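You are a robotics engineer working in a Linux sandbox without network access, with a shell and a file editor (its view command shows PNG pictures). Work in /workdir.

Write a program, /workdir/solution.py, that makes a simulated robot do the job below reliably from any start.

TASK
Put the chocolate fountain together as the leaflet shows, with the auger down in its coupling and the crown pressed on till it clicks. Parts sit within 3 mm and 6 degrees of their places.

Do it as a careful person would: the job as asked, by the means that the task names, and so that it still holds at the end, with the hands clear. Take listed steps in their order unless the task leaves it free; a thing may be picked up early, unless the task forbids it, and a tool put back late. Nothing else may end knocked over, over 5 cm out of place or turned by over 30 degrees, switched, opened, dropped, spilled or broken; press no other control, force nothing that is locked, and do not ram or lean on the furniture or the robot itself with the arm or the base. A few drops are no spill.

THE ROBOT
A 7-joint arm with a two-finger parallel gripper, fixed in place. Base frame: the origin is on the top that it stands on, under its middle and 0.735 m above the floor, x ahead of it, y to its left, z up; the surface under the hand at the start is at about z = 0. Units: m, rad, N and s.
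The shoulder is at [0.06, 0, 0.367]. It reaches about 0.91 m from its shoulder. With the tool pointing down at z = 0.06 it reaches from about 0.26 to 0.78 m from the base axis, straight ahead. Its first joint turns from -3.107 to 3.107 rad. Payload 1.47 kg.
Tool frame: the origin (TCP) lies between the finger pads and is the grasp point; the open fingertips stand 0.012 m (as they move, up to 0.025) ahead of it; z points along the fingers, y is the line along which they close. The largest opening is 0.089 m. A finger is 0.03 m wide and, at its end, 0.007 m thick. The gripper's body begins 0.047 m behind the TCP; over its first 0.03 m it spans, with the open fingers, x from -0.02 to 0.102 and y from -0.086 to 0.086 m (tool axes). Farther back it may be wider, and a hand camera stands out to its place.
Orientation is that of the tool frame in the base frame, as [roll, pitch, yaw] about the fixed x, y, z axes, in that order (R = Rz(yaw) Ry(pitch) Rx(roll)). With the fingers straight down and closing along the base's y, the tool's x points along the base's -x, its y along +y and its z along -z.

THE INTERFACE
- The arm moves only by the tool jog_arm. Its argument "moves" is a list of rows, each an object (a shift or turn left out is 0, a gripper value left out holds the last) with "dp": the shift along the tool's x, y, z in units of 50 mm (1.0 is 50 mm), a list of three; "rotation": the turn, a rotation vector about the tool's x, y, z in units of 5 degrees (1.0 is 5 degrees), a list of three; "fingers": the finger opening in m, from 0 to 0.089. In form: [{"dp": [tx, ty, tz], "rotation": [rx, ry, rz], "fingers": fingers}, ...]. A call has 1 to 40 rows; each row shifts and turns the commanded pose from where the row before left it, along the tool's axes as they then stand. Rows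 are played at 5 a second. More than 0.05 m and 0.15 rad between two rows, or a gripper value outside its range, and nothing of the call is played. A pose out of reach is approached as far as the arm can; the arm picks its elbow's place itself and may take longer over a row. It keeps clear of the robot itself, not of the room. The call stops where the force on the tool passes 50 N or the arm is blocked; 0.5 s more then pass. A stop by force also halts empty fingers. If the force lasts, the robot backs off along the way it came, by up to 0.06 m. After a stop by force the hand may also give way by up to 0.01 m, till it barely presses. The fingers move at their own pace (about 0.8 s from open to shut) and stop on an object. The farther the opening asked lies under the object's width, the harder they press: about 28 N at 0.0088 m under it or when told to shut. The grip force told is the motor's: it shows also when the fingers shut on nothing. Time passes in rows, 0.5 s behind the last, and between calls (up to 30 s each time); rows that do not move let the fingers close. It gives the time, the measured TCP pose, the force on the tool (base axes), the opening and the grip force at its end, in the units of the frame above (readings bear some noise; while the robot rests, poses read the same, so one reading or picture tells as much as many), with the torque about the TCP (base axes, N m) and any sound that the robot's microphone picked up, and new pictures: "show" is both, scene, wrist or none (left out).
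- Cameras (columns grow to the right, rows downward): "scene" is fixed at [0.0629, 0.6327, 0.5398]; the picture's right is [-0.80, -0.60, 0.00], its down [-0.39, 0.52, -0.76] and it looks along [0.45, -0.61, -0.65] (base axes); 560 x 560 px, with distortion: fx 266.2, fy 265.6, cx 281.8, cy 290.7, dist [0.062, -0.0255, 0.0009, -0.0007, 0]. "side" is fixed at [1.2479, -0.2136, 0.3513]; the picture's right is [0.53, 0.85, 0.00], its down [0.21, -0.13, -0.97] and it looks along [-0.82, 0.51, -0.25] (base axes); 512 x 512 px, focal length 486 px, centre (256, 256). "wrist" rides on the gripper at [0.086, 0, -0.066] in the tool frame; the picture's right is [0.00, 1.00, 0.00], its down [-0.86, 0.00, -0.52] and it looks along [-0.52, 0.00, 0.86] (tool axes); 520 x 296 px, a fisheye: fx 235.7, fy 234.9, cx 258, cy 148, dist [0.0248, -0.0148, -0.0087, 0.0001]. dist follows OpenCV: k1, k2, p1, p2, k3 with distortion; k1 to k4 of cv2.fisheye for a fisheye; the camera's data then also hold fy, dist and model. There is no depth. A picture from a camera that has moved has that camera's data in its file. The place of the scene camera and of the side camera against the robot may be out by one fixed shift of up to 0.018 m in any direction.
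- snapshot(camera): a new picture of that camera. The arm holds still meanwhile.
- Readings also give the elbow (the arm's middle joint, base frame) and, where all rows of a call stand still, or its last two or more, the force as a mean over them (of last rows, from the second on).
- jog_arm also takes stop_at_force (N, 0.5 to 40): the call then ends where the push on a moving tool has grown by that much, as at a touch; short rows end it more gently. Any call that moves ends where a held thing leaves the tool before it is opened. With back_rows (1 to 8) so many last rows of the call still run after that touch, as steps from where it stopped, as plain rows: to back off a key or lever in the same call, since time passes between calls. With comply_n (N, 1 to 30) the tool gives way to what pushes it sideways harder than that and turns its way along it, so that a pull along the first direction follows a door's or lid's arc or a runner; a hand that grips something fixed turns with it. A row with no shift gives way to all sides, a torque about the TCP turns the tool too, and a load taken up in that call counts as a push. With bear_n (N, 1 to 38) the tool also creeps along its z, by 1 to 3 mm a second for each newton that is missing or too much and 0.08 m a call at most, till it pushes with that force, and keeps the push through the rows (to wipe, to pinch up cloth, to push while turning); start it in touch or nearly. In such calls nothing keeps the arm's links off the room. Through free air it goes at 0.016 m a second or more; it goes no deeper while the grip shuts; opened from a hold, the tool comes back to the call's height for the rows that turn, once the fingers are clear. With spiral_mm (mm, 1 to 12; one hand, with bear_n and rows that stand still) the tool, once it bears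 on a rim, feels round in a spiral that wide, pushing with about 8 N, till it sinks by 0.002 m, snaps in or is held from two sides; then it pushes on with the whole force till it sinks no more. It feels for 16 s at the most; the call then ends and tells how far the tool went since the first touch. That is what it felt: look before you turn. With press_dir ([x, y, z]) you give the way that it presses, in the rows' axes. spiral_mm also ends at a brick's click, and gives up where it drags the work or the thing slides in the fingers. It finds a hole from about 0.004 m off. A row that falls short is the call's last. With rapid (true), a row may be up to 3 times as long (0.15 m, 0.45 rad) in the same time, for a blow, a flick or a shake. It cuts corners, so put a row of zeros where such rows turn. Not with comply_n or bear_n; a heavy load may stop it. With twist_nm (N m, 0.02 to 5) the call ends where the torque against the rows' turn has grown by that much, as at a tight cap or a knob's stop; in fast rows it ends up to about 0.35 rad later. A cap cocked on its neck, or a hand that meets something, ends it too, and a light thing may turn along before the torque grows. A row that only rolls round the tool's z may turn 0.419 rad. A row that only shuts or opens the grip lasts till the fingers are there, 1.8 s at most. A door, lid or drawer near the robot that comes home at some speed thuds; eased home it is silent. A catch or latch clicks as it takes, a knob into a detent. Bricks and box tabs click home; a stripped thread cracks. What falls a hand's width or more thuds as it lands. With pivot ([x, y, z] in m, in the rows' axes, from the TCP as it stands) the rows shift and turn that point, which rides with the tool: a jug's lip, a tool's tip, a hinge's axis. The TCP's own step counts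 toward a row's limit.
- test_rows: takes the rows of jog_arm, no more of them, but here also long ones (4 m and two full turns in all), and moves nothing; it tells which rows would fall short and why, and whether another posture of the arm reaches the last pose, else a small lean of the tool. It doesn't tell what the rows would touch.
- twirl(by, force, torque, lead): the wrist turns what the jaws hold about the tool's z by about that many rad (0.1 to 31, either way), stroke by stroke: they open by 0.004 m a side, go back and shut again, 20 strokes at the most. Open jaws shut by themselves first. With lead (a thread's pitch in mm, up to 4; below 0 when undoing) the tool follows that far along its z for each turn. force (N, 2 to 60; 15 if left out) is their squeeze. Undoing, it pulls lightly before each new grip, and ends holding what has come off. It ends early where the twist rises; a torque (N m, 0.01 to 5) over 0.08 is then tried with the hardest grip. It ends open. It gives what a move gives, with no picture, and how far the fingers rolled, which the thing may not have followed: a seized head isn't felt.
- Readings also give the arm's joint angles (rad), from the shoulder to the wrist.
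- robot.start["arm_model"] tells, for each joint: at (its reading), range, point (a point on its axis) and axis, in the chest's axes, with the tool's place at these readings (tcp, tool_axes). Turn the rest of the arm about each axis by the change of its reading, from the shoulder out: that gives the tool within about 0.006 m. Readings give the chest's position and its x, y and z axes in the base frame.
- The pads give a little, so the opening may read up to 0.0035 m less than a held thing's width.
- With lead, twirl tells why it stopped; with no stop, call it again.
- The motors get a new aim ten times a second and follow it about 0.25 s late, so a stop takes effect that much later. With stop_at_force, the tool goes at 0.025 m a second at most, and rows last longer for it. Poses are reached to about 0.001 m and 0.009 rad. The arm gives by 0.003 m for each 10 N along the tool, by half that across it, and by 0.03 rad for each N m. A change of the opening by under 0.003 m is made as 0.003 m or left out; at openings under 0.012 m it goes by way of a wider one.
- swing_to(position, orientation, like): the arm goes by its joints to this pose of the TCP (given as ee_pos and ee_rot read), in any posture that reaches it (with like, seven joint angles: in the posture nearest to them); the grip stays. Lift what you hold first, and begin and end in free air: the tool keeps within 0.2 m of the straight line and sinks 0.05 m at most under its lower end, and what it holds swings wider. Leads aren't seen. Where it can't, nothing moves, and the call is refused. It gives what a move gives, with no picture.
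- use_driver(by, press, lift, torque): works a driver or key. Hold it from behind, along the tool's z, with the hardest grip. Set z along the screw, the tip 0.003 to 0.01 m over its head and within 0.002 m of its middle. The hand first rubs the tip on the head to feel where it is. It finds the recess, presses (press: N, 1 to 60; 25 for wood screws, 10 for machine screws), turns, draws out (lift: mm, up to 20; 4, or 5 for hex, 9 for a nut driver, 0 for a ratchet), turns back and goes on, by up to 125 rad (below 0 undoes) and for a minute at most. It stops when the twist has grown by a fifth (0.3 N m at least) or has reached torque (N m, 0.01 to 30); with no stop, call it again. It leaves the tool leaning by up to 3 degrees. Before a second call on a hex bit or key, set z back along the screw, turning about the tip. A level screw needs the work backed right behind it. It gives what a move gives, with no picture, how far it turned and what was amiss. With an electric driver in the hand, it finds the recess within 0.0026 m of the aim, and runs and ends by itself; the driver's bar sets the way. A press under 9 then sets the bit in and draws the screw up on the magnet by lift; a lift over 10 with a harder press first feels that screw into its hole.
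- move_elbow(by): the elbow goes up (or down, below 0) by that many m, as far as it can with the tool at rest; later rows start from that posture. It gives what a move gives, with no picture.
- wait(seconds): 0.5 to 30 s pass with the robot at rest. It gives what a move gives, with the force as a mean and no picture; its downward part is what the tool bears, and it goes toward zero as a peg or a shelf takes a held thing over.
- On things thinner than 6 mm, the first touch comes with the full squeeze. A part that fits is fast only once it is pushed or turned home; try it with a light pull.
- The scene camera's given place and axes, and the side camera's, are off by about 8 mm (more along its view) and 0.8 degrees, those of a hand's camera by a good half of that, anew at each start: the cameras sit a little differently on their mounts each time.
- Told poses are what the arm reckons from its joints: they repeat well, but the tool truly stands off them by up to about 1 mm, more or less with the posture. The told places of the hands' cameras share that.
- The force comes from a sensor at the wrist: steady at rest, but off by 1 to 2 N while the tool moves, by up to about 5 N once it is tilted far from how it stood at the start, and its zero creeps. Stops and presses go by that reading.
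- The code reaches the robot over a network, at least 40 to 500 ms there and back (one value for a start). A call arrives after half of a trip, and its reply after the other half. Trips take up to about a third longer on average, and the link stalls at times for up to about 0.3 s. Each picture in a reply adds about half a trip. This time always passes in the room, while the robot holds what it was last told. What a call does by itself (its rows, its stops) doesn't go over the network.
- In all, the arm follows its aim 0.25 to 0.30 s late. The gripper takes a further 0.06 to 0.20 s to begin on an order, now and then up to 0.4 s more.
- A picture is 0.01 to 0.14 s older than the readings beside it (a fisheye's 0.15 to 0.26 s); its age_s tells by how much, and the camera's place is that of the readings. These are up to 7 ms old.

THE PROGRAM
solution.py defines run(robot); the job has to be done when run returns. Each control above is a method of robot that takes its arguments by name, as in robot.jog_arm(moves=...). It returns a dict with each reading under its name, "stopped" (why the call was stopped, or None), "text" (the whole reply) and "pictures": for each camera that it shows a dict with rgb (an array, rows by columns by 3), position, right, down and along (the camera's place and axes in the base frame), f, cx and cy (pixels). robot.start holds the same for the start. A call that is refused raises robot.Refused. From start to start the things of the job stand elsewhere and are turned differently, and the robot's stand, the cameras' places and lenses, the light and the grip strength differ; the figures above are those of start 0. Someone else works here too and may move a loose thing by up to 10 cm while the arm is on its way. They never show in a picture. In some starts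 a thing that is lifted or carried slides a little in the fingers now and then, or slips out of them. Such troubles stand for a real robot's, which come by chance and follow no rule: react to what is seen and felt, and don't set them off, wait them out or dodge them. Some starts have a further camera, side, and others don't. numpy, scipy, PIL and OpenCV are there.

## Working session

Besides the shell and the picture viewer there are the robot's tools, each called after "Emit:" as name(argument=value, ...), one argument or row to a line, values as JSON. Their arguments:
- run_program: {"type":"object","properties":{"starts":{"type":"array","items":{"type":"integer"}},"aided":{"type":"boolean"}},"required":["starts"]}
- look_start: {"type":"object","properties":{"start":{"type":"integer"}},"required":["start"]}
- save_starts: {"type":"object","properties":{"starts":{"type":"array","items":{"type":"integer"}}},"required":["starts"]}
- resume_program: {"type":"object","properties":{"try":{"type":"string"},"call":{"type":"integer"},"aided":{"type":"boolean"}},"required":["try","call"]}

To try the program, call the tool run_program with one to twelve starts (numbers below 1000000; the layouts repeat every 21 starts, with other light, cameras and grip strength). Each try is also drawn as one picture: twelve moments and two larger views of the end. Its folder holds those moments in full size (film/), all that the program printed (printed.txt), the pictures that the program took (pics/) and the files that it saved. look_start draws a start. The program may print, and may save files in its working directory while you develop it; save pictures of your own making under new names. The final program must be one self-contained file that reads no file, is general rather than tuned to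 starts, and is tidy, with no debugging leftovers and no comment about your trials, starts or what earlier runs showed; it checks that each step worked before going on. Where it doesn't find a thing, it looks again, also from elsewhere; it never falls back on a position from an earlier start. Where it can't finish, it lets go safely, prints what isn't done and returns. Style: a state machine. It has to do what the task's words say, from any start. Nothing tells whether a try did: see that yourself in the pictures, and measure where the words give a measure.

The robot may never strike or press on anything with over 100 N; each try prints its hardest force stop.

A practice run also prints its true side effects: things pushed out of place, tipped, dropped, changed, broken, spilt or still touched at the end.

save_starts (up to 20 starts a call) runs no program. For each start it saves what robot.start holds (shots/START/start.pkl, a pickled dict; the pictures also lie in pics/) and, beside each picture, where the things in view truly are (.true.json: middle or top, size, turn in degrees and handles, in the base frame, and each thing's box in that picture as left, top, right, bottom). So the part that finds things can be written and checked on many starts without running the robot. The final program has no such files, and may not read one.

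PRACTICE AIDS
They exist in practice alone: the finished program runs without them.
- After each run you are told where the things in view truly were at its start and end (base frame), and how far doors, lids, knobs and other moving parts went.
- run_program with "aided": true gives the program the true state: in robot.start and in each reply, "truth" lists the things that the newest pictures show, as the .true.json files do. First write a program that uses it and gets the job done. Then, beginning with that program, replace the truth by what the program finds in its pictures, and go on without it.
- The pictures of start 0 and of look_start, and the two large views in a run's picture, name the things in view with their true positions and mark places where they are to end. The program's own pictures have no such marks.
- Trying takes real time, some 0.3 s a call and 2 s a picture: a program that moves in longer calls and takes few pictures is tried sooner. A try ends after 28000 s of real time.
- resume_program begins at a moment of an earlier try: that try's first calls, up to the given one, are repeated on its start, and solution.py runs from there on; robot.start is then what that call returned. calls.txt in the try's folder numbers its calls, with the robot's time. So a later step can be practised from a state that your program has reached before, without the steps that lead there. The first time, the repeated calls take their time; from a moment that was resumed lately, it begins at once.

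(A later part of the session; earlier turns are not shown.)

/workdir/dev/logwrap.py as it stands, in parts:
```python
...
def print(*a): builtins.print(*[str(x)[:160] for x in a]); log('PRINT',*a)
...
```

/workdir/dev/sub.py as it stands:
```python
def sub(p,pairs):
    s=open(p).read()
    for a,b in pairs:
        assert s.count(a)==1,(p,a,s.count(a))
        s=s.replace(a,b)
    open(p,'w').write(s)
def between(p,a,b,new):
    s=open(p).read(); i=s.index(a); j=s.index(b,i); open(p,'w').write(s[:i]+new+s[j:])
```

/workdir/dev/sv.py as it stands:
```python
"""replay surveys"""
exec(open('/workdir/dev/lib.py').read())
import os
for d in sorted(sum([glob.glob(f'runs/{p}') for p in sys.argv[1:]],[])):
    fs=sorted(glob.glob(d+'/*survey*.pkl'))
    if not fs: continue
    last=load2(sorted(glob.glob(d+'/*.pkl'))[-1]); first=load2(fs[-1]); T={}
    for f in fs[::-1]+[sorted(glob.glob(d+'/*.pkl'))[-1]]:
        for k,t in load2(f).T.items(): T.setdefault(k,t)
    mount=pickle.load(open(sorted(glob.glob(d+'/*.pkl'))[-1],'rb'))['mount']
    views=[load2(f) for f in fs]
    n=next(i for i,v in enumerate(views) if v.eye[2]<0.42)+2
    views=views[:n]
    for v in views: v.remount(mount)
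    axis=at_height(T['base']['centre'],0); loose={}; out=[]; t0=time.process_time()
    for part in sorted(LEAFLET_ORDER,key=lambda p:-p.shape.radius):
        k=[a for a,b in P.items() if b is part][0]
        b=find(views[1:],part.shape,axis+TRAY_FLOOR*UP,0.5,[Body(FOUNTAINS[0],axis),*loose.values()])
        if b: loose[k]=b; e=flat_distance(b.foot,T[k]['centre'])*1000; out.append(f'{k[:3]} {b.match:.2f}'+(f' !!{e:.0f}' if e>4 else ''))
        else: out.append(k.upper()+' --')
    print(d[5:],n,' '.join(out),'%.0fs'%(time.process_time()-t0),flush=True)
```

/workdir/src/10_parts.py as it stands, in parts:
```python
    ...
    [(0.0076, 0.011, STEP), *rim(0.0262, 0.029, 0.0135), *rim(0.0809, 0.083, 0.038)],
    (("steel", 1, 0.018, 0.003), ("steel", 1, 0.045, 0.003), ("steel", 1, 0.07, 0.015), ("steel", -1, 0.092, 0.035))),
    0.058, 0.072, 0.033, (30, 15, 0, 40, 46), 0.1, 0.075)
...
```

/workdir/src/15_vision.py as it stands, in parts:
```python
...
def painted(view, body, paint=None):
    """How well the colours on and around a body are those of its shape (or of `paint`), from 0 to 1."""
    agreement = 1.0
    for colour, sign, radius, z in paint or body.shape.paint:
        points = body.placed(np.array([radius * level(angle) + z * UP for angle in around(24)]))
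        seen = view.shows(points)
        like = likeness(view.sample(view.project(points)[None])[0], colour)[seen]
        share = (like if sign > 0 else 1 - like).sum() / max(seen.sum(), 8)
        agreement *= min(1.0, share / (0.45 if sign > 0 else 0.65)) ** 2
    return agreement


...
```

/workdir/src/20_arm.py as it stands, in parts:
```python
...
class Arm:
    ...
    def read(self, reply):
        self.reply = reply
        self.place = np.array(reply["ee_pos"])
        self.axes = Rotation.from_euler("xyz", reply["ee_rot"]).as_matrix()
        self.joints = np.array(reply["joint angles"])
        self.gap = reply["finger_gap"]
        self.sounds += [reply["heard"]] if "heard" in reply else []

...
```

View /tmp/a.png

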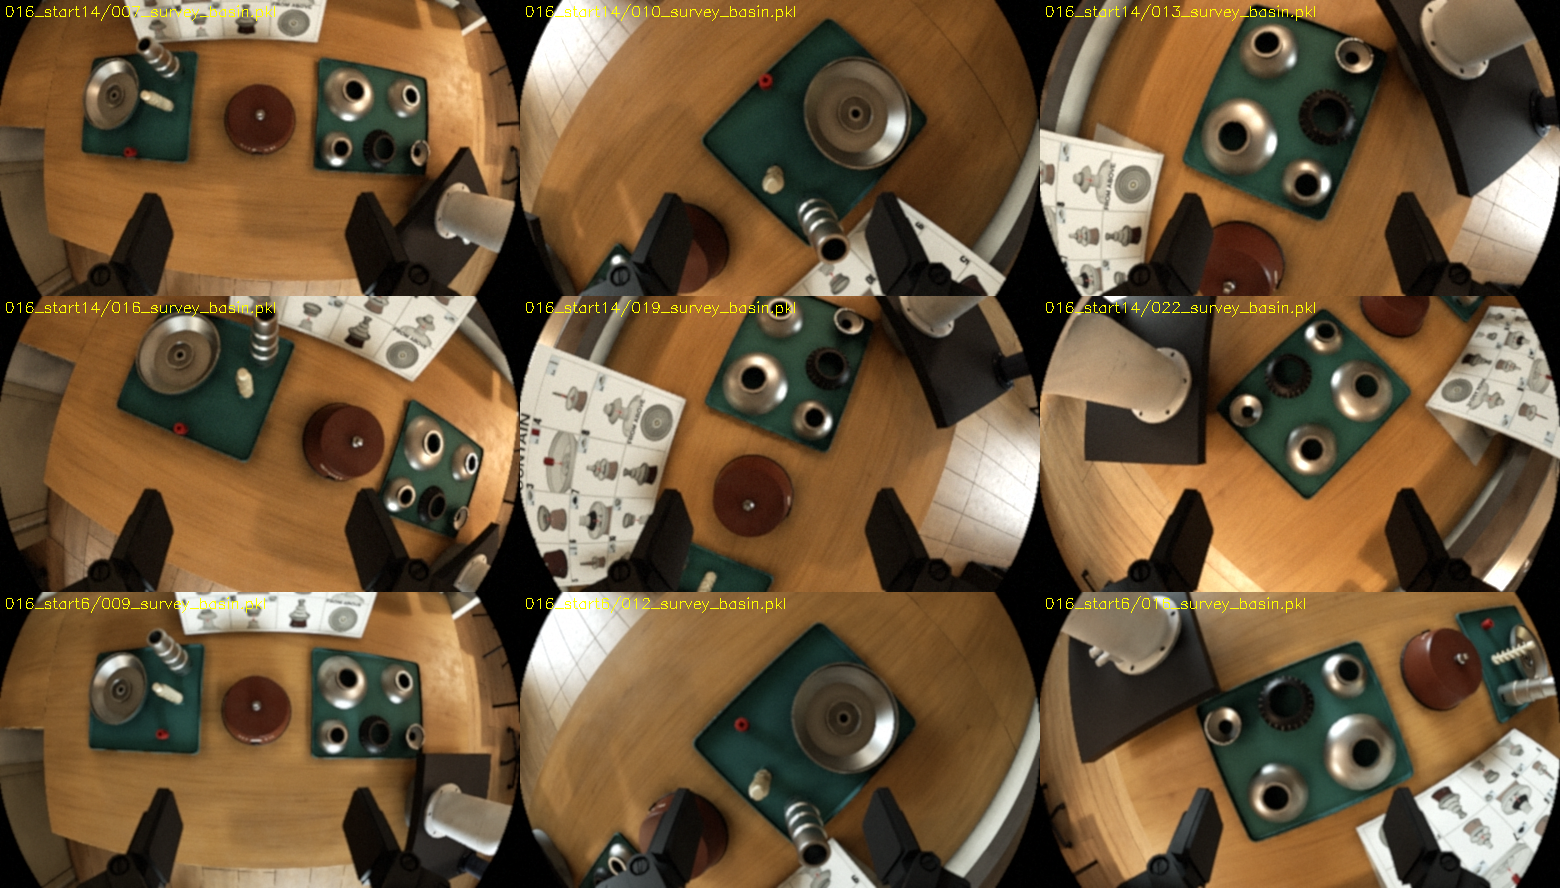

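```bash
cd /workdir && python - <<'E'
exec(open('/workdir/dev/sub.py').read())
sub('src/10_parts.py',[('''(("steel", 1, 0.018, 0.003), ("steel", 1, 0.045, 0.003), ("steel", 1, 0.07, 0.015), ("steel", -1, 0.092, 0.035))''','''(("steel", 1, 0.045, 0.003), ("steel", 1, 0.07, 0.015), ("steel", -1, 0.092, 0.035))''')])
sub('src/15_vision.py',[('(0.45 if sign > 0 else 0.65)','(0.33 if sign > 0 else 0.6)')])
E
export OMP_NUM_THREADS=1; (python dev/sv.py '01[56]_start1*' '013*' > /tmp/s1.txt & python dev/sv.py '01[56]_start[2-9]*' '014*' > /tmp/s2.txt; wait); cat /tmp/s1.txt /tmp/s2.txt | python -c "
import sys,re,numpy as np
L=sys.stdin.read().splitlines(); print(len(L)); print('\n'.join(l for l in L if '--' in l or '!!' in l))
for k in 'bas lar med sie sma cro tow aug cou'.split(): print(k,sorted(float(x) for l in L for x in re.findall(k+r' (0\.\d+)',l))[:3],end=' ')"
```

```text
26
013_start0 4 bas 0.67 lar 0.55 med 0.53 sie 0.62 sma 0.53 cro 0.72 TOWER -- aug 0.60 cou 0.70 11s
015_start18 4 bas 0.60 lar 0.59 med 0.61 sie 0.57 sma 0.55 cro 0.70 tow 0.59 aug 0.62 COUPLING -- 12s
016_start14 4 bas 0.44 lar 0.48 med 0.42 sie 0.45 sma 0.42 cro 0.49 tow 0.46 aug 0.34 !!5 cou 0.54 12s
014_start18 4 bas 0.60 lar 0.61 med 0.61 sie 0.54 sma 0.55 cro 0.70 tow 0.59 aug 0.62 COUPLING -- 12s
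015_start4 4 bas 0.65 lar 0.56 med 0.57 sie 0.57 sma 0.56 cro 0.72 TOWER -- aug 0.55 cou 0.64 12s
016_start2 4 bas 0.65 lar 0.57 med 0.53 sie 0.56 sma 0.51 cro 0.70 TOWER -- aug 0.56 cou 0.61 12s
016_start20 4 bas 0.69 lar 0.58 med 0.57 sie 0.60 sma 0.57 cro 0.73 TOWER -- aug 0.61 cou 0.69 12s
016_start4 4 bas 0.64 lar 0.57 med 0.60 sie 0.55 sma 0.56 cro 0.72 TOWER -- aug 0.53 cou 0.63 11s
bas [0.38, 0.44, 0.45] lar [0.48, 0.48, 0.48] med [0.4, 0.41, 0.42] sie [0.42, 0.43, 0.45] sma [0.39, 0.4, 0.42] cro [0.49, 0.57, 0.58] tow [0.44, 0.45, 0.46] aug [0.34, 0.5, 0.51] cou [0.54, 0.54, 0.55] 
```

```bash
cd /workdir && ls && wc -l src/*.py && cat dev/mk.sh && cat src/00_head.py src/10_parts.py
```

```text
__pycache__
a1.py
dev
m1.png
m2.png
mont.py
pics
runs
shots
solution.py
src
start0
t1.py
t2.py
tr.py
tr.txt
v1.py
   71 src/00_head.py
  157 src/10_parts.py
  291 src/15_vision.py
  347 src/20_arm.py
  594 src/30_job.py
 1460 total
#!/bin/sh
cd /workdir
if [ "$1" = final ]; then cat src/*.py > solution.py; else cat src/*.py dev/logwrap.py > solution.py; fi
python -m py_compile solution.py && wc -l solution.py
"""Puts the chocolate fountain together in the order of its leaflet.

Everything is found with the wrist camera, whose true place on the hand is first worked out from
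several views of the table. Each part is a round body whose circles are fitted to the pictures:
on its tray, in the fingers and on the fountain. `Job` is the state machine that does the work.
"""
from collections import Counter
from dataclasses import dataclass, field

import cv2
import numpy as np
from scipy.optimize import least_squares
from scipy.spatial.transform import Rotation

UP = np.array([0.0, 0.0, 1.0])


class Trouble(Exception):
    """A step did not work; the state machine decides how to go on."""


class NoWay(Trouble):
    """The arm cannot get there that way; nothing has been touched."""


def turn(vector):
    return Rotation.from_rotvec(vector).as_matrix()


def turn_vector(matrix):
    return Rotation.from_matrix(matrix).as_rotvec()


def tipping(start, end):
    """The shortest turn from one direction to another."""
    return Rotation.align_vectors([end], [start])[0].as_matrix()


def angle_between(a, b):
    return np.arctan2(np.linalg.norm(np.cross(a, b)), a @ b)


def level(angle):
    return np.array([np.cos(angle), np.sin(angle), 0.0])


def bearing(vector):
    return np.arctan2(vector[1], vector[0])


def wrap(angle, period=2 * np.pi):
    return (angle + period / 2) % period - period / 2


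def around(count):
    return np.arange(count) * 2 * np.pi / count


def at_height(place, z):
    return np.array([place[0], place[1], z])


def flat_distance(a, b):
    return float(np.hypot(a[0] - b[0], a[1] - b[1]))


def tool_axes(heading, lean):
    """Tool axes with the camera toward `heading` and the fingers leaning that way by `lean`."""
    x = np.cos(lean) * level(heading) + np.sin(lean) * UP
    z = np.sin(lean) * level(heading) - np.cos(lean) * UP
    return np.column_stack([x, np.cross(z, x), z])


# ---------------------------------------------------------------- the fountain's parts

# A circle shows as a step in colour. A thin rim shows as two steps from near by and as a ridge from afar.
STEP, NEAR_STEP, FAR_RIDGE = range(3)


@dataclass(eq=False)
class Shape:
    """A round body, in radii and heights over its foot.

    outlines: lines along its surface; rings: (radius, height, kind) of circles that show in a picture;
    paint: (colour, sign, radius, height) of circles that have a colour (sign 1) or lack it (sign -1),
    the first of which shows also when the body is on the fountain.
    """
    outlines: list
    rings: list
    paint: tuple = ()

    def __post_init__(self):
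        self.radius, self.height = np.vstack(self.outlines).max(0)
        self.skins = [np.vstack([np.linspace(a, b, 2 + int(abs(b[1] - a[1]) / 0.004)) for a, b in zip(line, line[1:])])
                      for line in self.outlines]
        marks = np.array([(r * np.cos(a), r * np.sin(a), z, -np.sin(a), np.cos(a), 0, kind, number)
                          for number, (r, z, kind) in enumerate(self.rings) for a in around(36 + int(500 * r))])
        self.points, self.tangents, self.kinds, self.ring_of = marks[:, :3], marks[:, 3:6], marks[:, 6], marks[:, 7]


def rim(inner, outer, z):
    return [(inner, z, NEAR_STEP), (outer, z, NEAR_STEP), ((inner + outer) / 2, z, FAR_RIDGE)]


def dome(bore, radius, height, colour):
    """A tier or the sieve: a collar on a skirt."""
    collar, neck = bore + 0.0045, height - 0.01
    outline = [(bore, neck), (bore, height), (collar, height), (collar, neck),
               (0.4 * collar + 0.6 * radius, 0.6 * neck), (radius, 0)]
    return Shape([outline], [(bore, height, STEP), (bore, neck, NEAR_STEP), (collar, height, STEP), (radius, 0, STEP)],
                 ((colour, 1, radius - 0.008, 0.4 * neck), (colour, -1, radius + 0.007, 0),
                  ("dark", 1, 0.6 * bore, height)))


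@dataclass
class Part:
    """A part, how it is held and where it goes.

    width, opening: the grip's width and that of the fingers as they come; depth: how far under the top
    the pads reach; leans: the tool's leans in degrees, best first; entry, seat: the foot's height on the
    fountain where it can first touch and where it ends; square: whether it sits on a square.
    """
    name: str
    shape: Shape
    width: float
    opening: float
    depth: float
    leans: tuple
    entry: float
    seat: float
    square: bool = False


BASE = Shape(
    [[(0, 0.099), (0.004, 0.099), (0.004, 0.086), (0.0073, 0.086), (0.0073, 0.075), (0.0575, 0.075), (0.075, 0.006),
      (0.075, 0)]],
    [(0.0073, 0.086, STEP), (0.0575, 0.075, STEP), (0.075, 0.003, STEP)],
    (("maroon", 1, 0.02, 0.075), ("maroon", 1, 0.05, 0.075), ("maroon", -1, 0.1, 0.03)))
SHAFT_PAINT = (("grey", 1, 0.003, 0.09),)
BASIN = Part("basin", Shape(
    [[(0.0076, 0), (0.0076, 0.011), (0.0115, 0.011), (0.0115, 0.003), (0.0262, 0.003), (0.0262, 0.0135),
      (0.029, 0.0135), (0.029, 0.003), (0.06, 0.003), (0.081, 0.027), (0.081, 0.038), (0.083, 0.038),
      (0.083, 0.026), (0.061, 0)]],
    [(0.0076, 0.011, STEP), *rim(0.0262, 0.029, 0.0135), *rim(0.0809, 0.083, 0.038)],
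    (("steel", 1, 0.045, 0.003), ("steel", 1, 0.07, 0.015), ("steel", -1, 0.092, 0.035))),
    0.058, 0.072, 0.033, (30, 15, 0, 40, 46), 0.1, 0.075)
COUPLING = Part("drive coupling", Shape(
    [[(0, 0.026), (0.009, 0.026), (0.009, 0)]],
    [(0.0092, 0.026, STEP), (0.009, 0, STEP)],
    (("red", 1, 0.0065, 0.026), ("red", 1, 0.006, 0.013), ("red", -1, 0.02, 0.015))),
    0.018, 0.027, 0.017, (30, 15, 45, 0, 55, 63, -15), 0.099, 0.087, square=True)
AUGER = Part("auger", Shape(
    [[(0, 0.133), (0.0065, 0.133), (0.0065, 0.117), (0.011, 0.117), (0.011, 0.014), (0.004, 0.012), (0.004, 0)]],
    [(0.0064, 0.133, STEP)],
    (("cream", 1, 0.004, 0.133), ("steel", 1, 0.005, 0.08), ("steel", 1, 0.005, 0.03), ("steel", -1, 0.02, 0.03),
     ("cream", -1, 0.014, 0.133))),
    0.013, 0.04, 0.015, (30, 15, 0, 40), 0.113, 0.101, square=True)
TOWER = Part("tower", Shape(
    [[(0.0123, 0.12), (0.0123, 0.16), (0.0164, 0.16), (0.0164, 0.125), (0.019, 0.122), (0.019, 0.089),
      (0.0217, 0.086), (0.0217, 0.053), (0.0244, 0.05), (0.0244, 0)]],
    [(0.0123, 0.16, STEP), (0.0164, 0.16, STEP)],
    (("steel", 1, 0.014, 0.16), ("dark", 1, 0.007, 0.16))),
    0.033, 0.05, 0.03, (30, 15, 0, 40), 0.235, 0.079)
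SIEVE = Part("lump sieve", dome(0.0249, 0.0449, 0.025, "black"), 0.058, 0.071, 0.009, (63, 66), 0.23, 0.079)
LARGE = Part("large tier", dome(0.0222, 0.0619, 0.03, "steel"), 0.053, 0.067, 0.009, (45, 55, 62), 0.23, 0.112)
MEDIUM = Part("medium tier", dome(0.0195, 0.0499, 0.03, "steel"), 0.048, 0.062, 0.009, (40, 30, 55, 15), 0.23, 0.148)
SMALL = Part("small tier", dome(0.017, 0.039, 0.03, "steel"), 0.043, 0.057, 0.009, (35, 20, 50, 0), 0.23, 0.184)
CROWN = Part("crown", Shape(
    [[(0.0122, 0.012), (0.0122, 0.0135), (0.0263, 0.021), (0.0263, 0.029), (0.028, 0.029), (0.028, 0.019),
      (0.0205, 0.012), (0.0205, 0)]],
    [(0.0122, 0.0135, STEP), *rim(0.0263, 0.028, 0.029)],
    (("steel", 1, 0.018, 0.018), ("dark", 1, 0.007, 0.0135), ("steel", -1, 0.035, 0.025))),
    0.056, 0.069, 0.011, (30, 15, 45, 0, 55, -15), 0.241, 0.231)
LEAFLET_ORDER = [BASIN, COUPLING, AUGER, TOWER, SIEVE, LARGE, MEDIUM, SMALL, CROWN]
TRAY_FLOOR, TRAY_RIM, SOCKET_TOP = 0.004, 0.012, 0.018


def fountain_shape(count):
    """The base with the first `count` parts on it."""
    layers = [(BASE, 0.0)] + [(part.shape, part.seat) for part in LEAFLET_ORDER[:count]]
    return Shape([[(r, z + foot) for r, z in line] for shape, foot in layers for line in shape.outlines],
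                 [(r, z + foot, kind) for shape, foot in layers for r, z, kind in shape.rings],
                 () if count else BASE.paint)


FOUNTAINS = [fountain_shape(count) for count in range(len(LEAFLET_ORDER) + 1)]


@dataclass
class Body:
    """A shape at a place. A fit to a picture also tells how well it matched, from 0 to 1."""
    shape: Shape
    foot: np.ndarray
    up: np.ndarray = field(default_factory=UP.copy)
    match: float = 0.0

    @property
    def frame(self):
        return tipping(UP, self.up)

    @property
    def top(self):
        return self.foot + self.shape.height * self.up

    def placed(self, points):
        return self.foot + points @ self.frame.T

    def posts(self):
        """Upright cylinders (x, y, radius, foot, top) that cover the body."""
        radius, side = self.shape.radius, np.hypot(*self.up[:2])
        spine = np.linspace(self.foot, self.top, 1 + int(side * self.shape.height / 0.012))
        if len(spine) == 1:
            return [(*self.foot[:2], radius, self.foot[2] - side * radius, self.top[2] + side * radius)]
        return [(x, y, radius, 0.0, z + side * radius) for x, y, z in spine]

    def hides(self, eye, points):
        """Which of the points this body hides from an eye that is over them."""
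        frame = self.frame
        eye, points = (eye - self.foot) @ frame, (points - self.foot) @ frame
        hidden = np.zeros(len(points), bool)
        for skin in self.shape.skins:
            rise = skin[:, 1] - points[:, 2:]
            share = rise / np.maximum(eye[2] - points[:, 2:], 1e-6)
            ray = points[:, None, :2] + share[..., None] * (eye - points)[:, None, :2]
            outside = np.linalg.norm(ray, axis=2) > skin[:, 0]
            between = (rise > 0.001) & (share < 1)
            hidden |= ((outside[:, 1:] != outside[:, :-1]) & between[:, 1:] & between[:, :-1]).any(1)
        return hidden
```

```bash
cd /workdir && cat src/15_vision.py
```

```text
# ---------------------------------------------------------------- seeing

# Middle and spread of each colour in log(red / green), log(blue / green) and log(green).
COLOURS = {"maroon": ((0.68, -0.38, 3.6), (0.17, 0.17, 0.8)), "red": ((1.2, -0.17, 3.5), (0.35, 0.3, 1.0)),
           "cream": ((0.09, -0.23, 5.1), (0.14, 0.16, 0.6)), "black": ((-0.05, -0.12, 2.8), (0.25, 0.25, 0.9)),
           "steel": ((0.1, -0.18, 4.6), (0.16, 0.2, 1.0)), "teal": ((-0.52, -0.14, 4.1), (0.22, 0.22, 1.0)),
           "dark": ((-0.12, -0.08, 2.3), (0.4, 0.3, 1.0)), "grey": ((0.1, -0.15, 4.0), (0.2, 0.25, 3.0))}
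NEAR_BY = 0.135
GOOD_MATCH, CLEAR_MATCH, MATCH_NOISE = 0.3, 0.42, 0.08
# How far a fit may shift a body along x, y and z (m) and tilt it two ways (rad).
STANDING = (0.005, 0.005, 1e-6, 1e-6, 1e-6)


class View:
    """A picture of the wrist camera and the place from which it was taken."""

    def __init__(self, picture, place, axes, gap, mount):
        self.image = cv2.GaussianBlur(picture["rgb"].astype(np.float32), (0, 0), 0.7)
        self.told_eye = np.array(picture["position"])
        self.told_frame = Rotation.from_matrix(np.column_stack([picture[k] for k in ("right", "down", "along")]))
        self.focal, self.middle = np.array([picture["f"], picture["fy"]]), np.array([picture["cx"], picture["cy"]])
        self.lens = np.r_[picture["dist"][::-1], 1.0]
        self.place, self.axes, self.gap = place, axes, gap
        self.remount(mount)

    def remount(self, mount):
        """Corrects the told place by how the camera truly sits: a shift and a turn in its own axes."""
        self.eye = self.told_eye + self.told_frame.apply(mount[:3])
        self.frame = self.told_frame.as_matrix() @ turn(mount[3:])

    def project(self, points):
        ray = (points - self.eye) @ self.frame
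        off_axis = np.hypot(ray[..., 0], ray[..., 1]) + 1e-12
        angle = np.minimum(np.arctan2(off_axis, ray[..., 2]), 1.25)
        return ray[..., :2] * (angle * np.polyval(self.lens, angle ** 2) / off_axis)[..., None] * self.focal + self.middle

    def sample(self, pixels):
        return cv2.remap(self.image, pixels.astype(np.float32), None, cv2.INTER_CUBIC, borderMode=cv2.BORDER_REPLICATE)

    def pixel_size(self, point):
        return np.linalg.norm(point - self.eye) / self.focal[0]

    def shows(self, points, others=()):
        """Which points lie in the picture and behind neither the fingers nor the other bodies."""
        off = np.abs(self.project(points) - self.middle)
        seen = (np.hypot(off[..., 0], off[..., 1]) < 240) & (off[..., 1] < self.middle[1] - 5)
        eye, points_in_tool = (self.eye - self.place) @ self.axes, (points - self.place) @ self.axes
        for x in (-0.017, 0.0, 0.017):
            share = (eye[0] - x) / np.maximum(eye[0] - points_in_tool[..., 0], 1e-6)
            crossing = eye + share[..., None] * (points_in_tool - eye)
            back, out = fingertip(self.gap) + 0.002 - crossing[..., 2], np.abs(crossing[..., 1]) - self.gap / 2
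            thickness = 0.012 + 0.3 * back + 0.05 * (back > 0.04)
            seen &= ~((share < 1) & (back > 0) & (out > -0.0015) & (out < thickness))
        for body in others:
            seen &= ~body.hides(self.eye, points.reshape(-1, 3)).reshape(seen.shape)
        return seen

    def flatten(self, middle, count, pitch):
        """A level square around a point, as seen from above: its colours, and where it shows."""
        steps = np.arange(-count, count + 1) * pitch
        points = middle + np.stack([*np.meshgrid(steps, steps), np.zeros((len(steps),) * 2)], -1)
        return self.sample(self.project(points)), self.shows(points)


def likeness(colours, name):
    red, green, blue = np.moveaxis(np.log(np.maximum(colours, 0) + 5), -1, 0)
    middle, spread = COLOURS[name]
    return np.exp(-0.5 * (((np.stack([red - green, blue - green, green], -1) - middle) / spread) ** 2).sum(-1))


def grain(across, along, colours):
    """The way of an edge as a doubled angle, of size 1 at a clear edge, from two slopes of the colours."""
    slope = across + 1j * along
    return (slope ** 2).sum(-1) / ((np.abs(slope) ** 2).sum(-1) + (2.0 + 0.03 * colours.mean(-1)) ** 2)


def grain_of(colours):
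    return grain(*np.gradient(colours, axis=(1, 0)), colours)


def candidates(view, shape, middle, reach, most=4):
    """The places near `middle` at which an upright shape agrees best with the picture."""
    pitch = max(view.pixel_size(middle + shape.height * UP), reach / 200)
    count = int(reach / pitch) + 1
    body = Body(shape, middle)
    in_sight = ~body.hides(view.eye, body.placed(shape.points))
    rings = [(r, z) for number, (r, z, kind) in enumerate(shape.rings)
             if kind != NEAR_STEP and in_sight[shape.ring_of == number].mean() > 0.3]
    terms = [(None, 2 / len(rings), r, z) for r, z in rings] + list(shape.paint)
    score = np.zeros((2 * count + 1,) * 2)
    for colour, weight, radius, z in terms:
        margin = int(radius / pitch) + 2
        colours, seen = view.flatten(middle + z * UP, count + margin, pitch)
        sign = (likeness(colours, colour) if colour else grain_of(colours)) * seen
        for angle in around(32):
            column, row = margin + np.round(level(angle)[:2] * radius / pitch).astype(int)
            patch = sign[row:row + len(score), column:column + len(score)]
            score += weight / 32 * (patch if colour else (patch * np.exp(-2j * angle)).real)
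    rows, columns = np.nonzero(score == cv2.dilate(score, np.ones((9, 9))))
    best = np.argsort(-score[rows, columns])[:most]
    return [middle + pitch * np.array([columns[k] - count, rows[k] - count, 0]) for k in best]


def edge_offsets(view, pixels, normals, kinds, window):
    """How far along each normal the likeliest edge lies, in pixels, and how clear it is."""
    steps = np.arange(-window - 1.75, window + 1.76, 0.25)
    colours = view.sample(pixels[:, None] + steps[:, None] * normals[:, None])
    grey = colours.mean(2)
    strength = np.where(kinds[:, None] == FAR_RIDGE, (2 * grey[:, 6:-6] - grey[:, 12:] - grey[:, :-12]) / 2,
                        np.linalg.norm(colours[:, 8:-4] - colours[:, 4:-8], axis=2))
    inner, steps = strength[:, 1:-1], steps[7:-7]
    peaks = inner * ((inner >= strength[:, 2:]) & (inner > strength[:, :-2]))
    best = np.argmax(peaks * np.exp(-(steps / window) ** 2), axis=1)
    peak = np.maximum(peaks[np.arange(len(best)), best], 0)
    return steps[best], peak ** 2 / (peak ** 2 + (3.0 + 0.04 * grey.mean(1)) ** 2)


def fit(view, guess, play=STANDING, others=(), window=3.0, start=(0, 0, 0)):
    """Shifts and tilts a body, within its play, till its rings lie on the picture's edges."""
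    shape, frame, play = guess.shape, guess.frame, np.array(play)
    pivot = guess.top
    near = np.linalg.norm(guess.foot + shape.points[:, 2:] * guess.up - view.eye, axis=1) < NEAR_BY
    usable = shape.kinds != np.where(near, FAR_RIDGE, NEAR_STEP)

    def moved(change, points):
        return pivot + change[:3] + (guess.foot + points @ frame.T - pivot) @ turn(frame[:, :2] @ change[3:]).T

    change, body = np.r_[start, 0.0, 0.0], guess
    for reach in (window, (window + 1.5) / 2, 1.5, 1.0, None):
        foot, above = moved(change, np.array([0 * UP, UP]))
        body = Body(shape, foot, above - foot)
        seen = usable & view.shows(moved(change, shape.points), [body, *others])
        if seen.sum() < 14:
            return body
        points, kinds = shape.points[seen], shape.kinds[seen]
        pixels = view.project(moved(change, points))
        tangents = view.project(moved(change, points + 1e-4 * shape.tangents[seen])) - pixels
        tangents /= np.linalg.norm(tangents, axis=1, keepdims=True)
        normals = tangents[:, ::-1] * [1, -1]
        offsets, clear = edge_offsets(view, pixels, normals, kinds, reach or 1.5)
        if reach is None:
            body.match = float(np.mean(clear * np.exp(-(offsets / 0.8) ** 2)))
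            return body
        slopes = np.column_stack([((view.project(moved(change + 1e-5 * unit, points)) - pixels) * normals).sum(1) / 1e-5
                                  for unit in np.eye(5)]) * play
        step = np.zeros(5)
        for _ in range(4):
            weights = clear / (1 + ((offsets - slopes @ step) / (0.4 * reach)) ** 2)
            step = np.linalg.solve(slopes.T @ (weights[:, None] * slopes) + np.eye(5),
                                   slopes.T @ (weights * offsets) - change / play)
        change = change + step * play


def best_of(bodies):
    return max(bodies, key=lambda body: body.match)


def refit(view, guess, others=()):
    """The best of the fits that begin at a standing body's place and a little way around it."""
    starts = [0 * UP] + [0.004 * level(angle) for angle in around(6)]
    return best_of(fit(view, guess, others=others, start=start) for start in starts)


def painted(view, body, paint=None):
    """How well the colours on and around a body are those of its shape (or of `paint`), from 0 to 1."""
    agreement = 1.0
    for colour, sign, radius, z in paint or body.shape.paint:
        points = body.placed(np.array([radius * level(angle) + z * UP for angle in around(24)]))
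        seen = view.shows(points)
        like = likeness(view.sample(view.project(points)[None])[0], colour)[seen]
        share = (like if sign > 0 else 1 - like).sum() / max(seen.sum(), 8)
        agreement *= min(1.0, share / (0.33 if sign > 0 else 0.6)) ** 2
    return agreement


def in_line(view, point, others):
    """Whether a point lies on one line of sight with the top of another body, which may look the same."""
    sights = [other.top - view.eye for other in others]
    return any(angle_between(point - view.eye, sight) * np.linalg.norm(sight) < 0.012 for sight in sights)


def steep(view, point, others=()):
    """Whether the picture shows a point by itself, and from high enough to measure it."""
    return (view.shows(point[None], others)[0] and not in_line(view, point, others)
            and angle_between(view.eye - point, UP) < np.radians(55))


def spot(view, shape, middle, reach, others=(), most=3, may_lean=False):
    """The standing shape that matches one picture best near `middle`."""
    bodies = [fit(view, Body(shape, foot), others=others) for foot in candidates(view, shape, middle, reach, most)]
    if may_lean:
        bodies = [leaning(view, body) for body in bodies]
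    for body in bodies:
        body.match *= painted(view, body) * (shape in FOUNTAINS or not in_line(view, body.top, others))
    return best_of(bodies)


def leaning(view, auger):
    """The auger with its head kept and its lean measured, from where its pale flights end over the tray."""
    length, radius, steps = 0.118, 0.0117, np.arange(-0.25, 0.251, 0.006)
    ups = auger.up + np.stack([*np.meshgrid(steps, steps), np.zeros((len(steps),) * 2)], -1).reshape(-1, 3)
    ups /= np.linalg.norm(ups, axis=1, keepdims=True)
    ends = auger.top - length * ups
    facing = np.cross(ups, np.cross(view.eye - ends, ups))
    off_axis = np.linalg.norm(facing, axis=1)
    facing /= off_axis[:, None] + 1e-9
    arc = np.radians(np.arange(-75, 76, 15))[:, None]
    ways = np.cos(arc) * facing[:, None] + np.sin(arc) * np.cross(ups, facing)[:, None]
    inside, outside, spine = (likeness(view.sample(view.project(points)), "steel") ** 0.25 for points in (
        ends[:, None] + (radius - 0.0015) * ways, ends[:, None] + (radius + 0.0015) * ways,
        auger.top - np.linspace(0.03, length, 6)[:, None] * ups[:, None] + 0.006 * facing[:, None]))
    seen = view.shows(ends[:, None] + radius * ways)
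    scores = ((inside - outside) * seen).sum(1) / np.maximum(seen.sum(1), 6) * spine.min(1)
    scores *= np.minimum(1, off_axis / 0.025)
    up = ups[scores.argmax()]
    if scores.max() < 0.25 or angle_between(up, auger.up) < np.radians(1.7):
        return auger
    return Body(auger.shape, auger.top - auger.shape.height * up, up, auger.match)


def find(views, shape, middle, reach, taken=()):
    """The upright shape on which the pictures agree, off the places that are taken, or None."""
    best = None
    for view in views:
        for foot in candidates(view, shape, middle, reach, 8):
            body = fit(view, Body(shape, foot))
            if not steep(view, body.top, taken) or body.match * painted(view, body) < GOOD_MATCH or any(
                    flat_distance(body.foot, other.foot) < max(shape.radius, other.shape.radius) for other in taken):
                continue
            fits = [(other, fit(other, body)) for other in views if steep(other, body.top, taken)]
            scores = [again.match * painted(other, again) * (flat_distance(again.foot, body.foot) < 0.006)
                      for other, again in fits]
            agreed = Body(shape, np.median([again.foot for _, again in fits], 0), match=sum(scores) / (len(fits) + 0.5))
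            if len(fits) > 1 and agreed.match > GOOD_MATCH and (best is None or agreed.match > best.match):
                best = agreed
    return best


def find_leaflet(view, base):
    """A point on the foot edge of the leaflet that stands by the base and the way to its back, or None."""
    count, pitch = 110, 0.004
    colours, seen = view.flatten(at_height(base, 0), count, pitch)
    paper = likeness(colours, "steel") > 0.15
    depths, widths = np.arange(10, 95), np.arange(-40, 41)
    best = 0.55, None
    for angle in around(240):
        spots = depths[:, None, None] * level(angle)[:2] + widths[:, None] * level(angle + np.pi / 2)[:2]
        columns, rows = np.moveaxis(np.round(spots).astype(int) + count, -1, 0)
        share = (paper & seen)[rows, columns].sum(1) / np.maximum(seen[rows, columns].sum(1), 25)
        steps = np.correlate(share, np.r_[-np.ones(12), np.ones(12)] / 12, "valid")
        if steps.max() > best[0]:
            best = steps.max(), (at_height(base, 0) + depths[steps.argmax() + 11] * pitch * level(angle), level(angle))
    return best[1]


def square_turn(view, middle, radius, colour=None):
    """The turn of a square, from the ways of the edges (of one colour, if given) around a point."""
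    count = max(20, int(radius / view.pixel_size(middle)))
    colours, seen = view.flatten(middle, count, radius / count)
    layers = cv2.GaussianBlur(likeness(colours, colour), (0, 0), 2)[..., None] if colour else colours
    slope = np.gradient(layers, axis=1) + 1j * np.gradient(layers, axis=0)
    within = (np.hypot(*np.mgrid[-count:count + 1, -count:count + 1]) < count) & seen
    weights, ways = np.abs(slope[within]).ravel() ** 2, np.exp(4j * np.angle(slope[within])).ravel()
    way = np.angle(weights @ ways)
    for _ in range(3):
        way = np.angle((weights * np.exp(np.cos(np.angle(ways) - way))) @ ways)
    return way / 4


def calibrate(sightings, mount):
    """Finds how the camera sits, from (view, name, body) sightings of things from several places."""
    names = sorted({name for _, name, _ in sightings})
    places = [np.median([body.top[:2] for _, other, body in sightings if other == name], 0) for name in names]
    pixels = [view.project(body.top) for view, _, body in sightings]
    doubts = [np.hypot(0.3, 0.0004 / view.pixel_size(body.top)) for view, _, body in sightings]

    def errors(x):
        for view in {view for view, _, _ in sightings}:
            view.remount(x[:6])
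        tops = dict(zip(names, x[6:].reshape(-1, 2)))
        return np.concatenate([(view.project(np.r_[tops[name], body.top[2]]) - pixel) / doubt
                               for (view, name, body), pixel, doubt in zip(sightings, pixels, doubts)]
                              + [x[:3] / 0.008, x[3:6] / 0.015])

    x = np.r_[mount, np.ravel(places)]
    for scale in (10.0, 1.5):
        x = least_squares(errors, x, loss="cauchy", f_scale=scale, x_scale=0.001).x
    errors(x)
    return x[:6]
```

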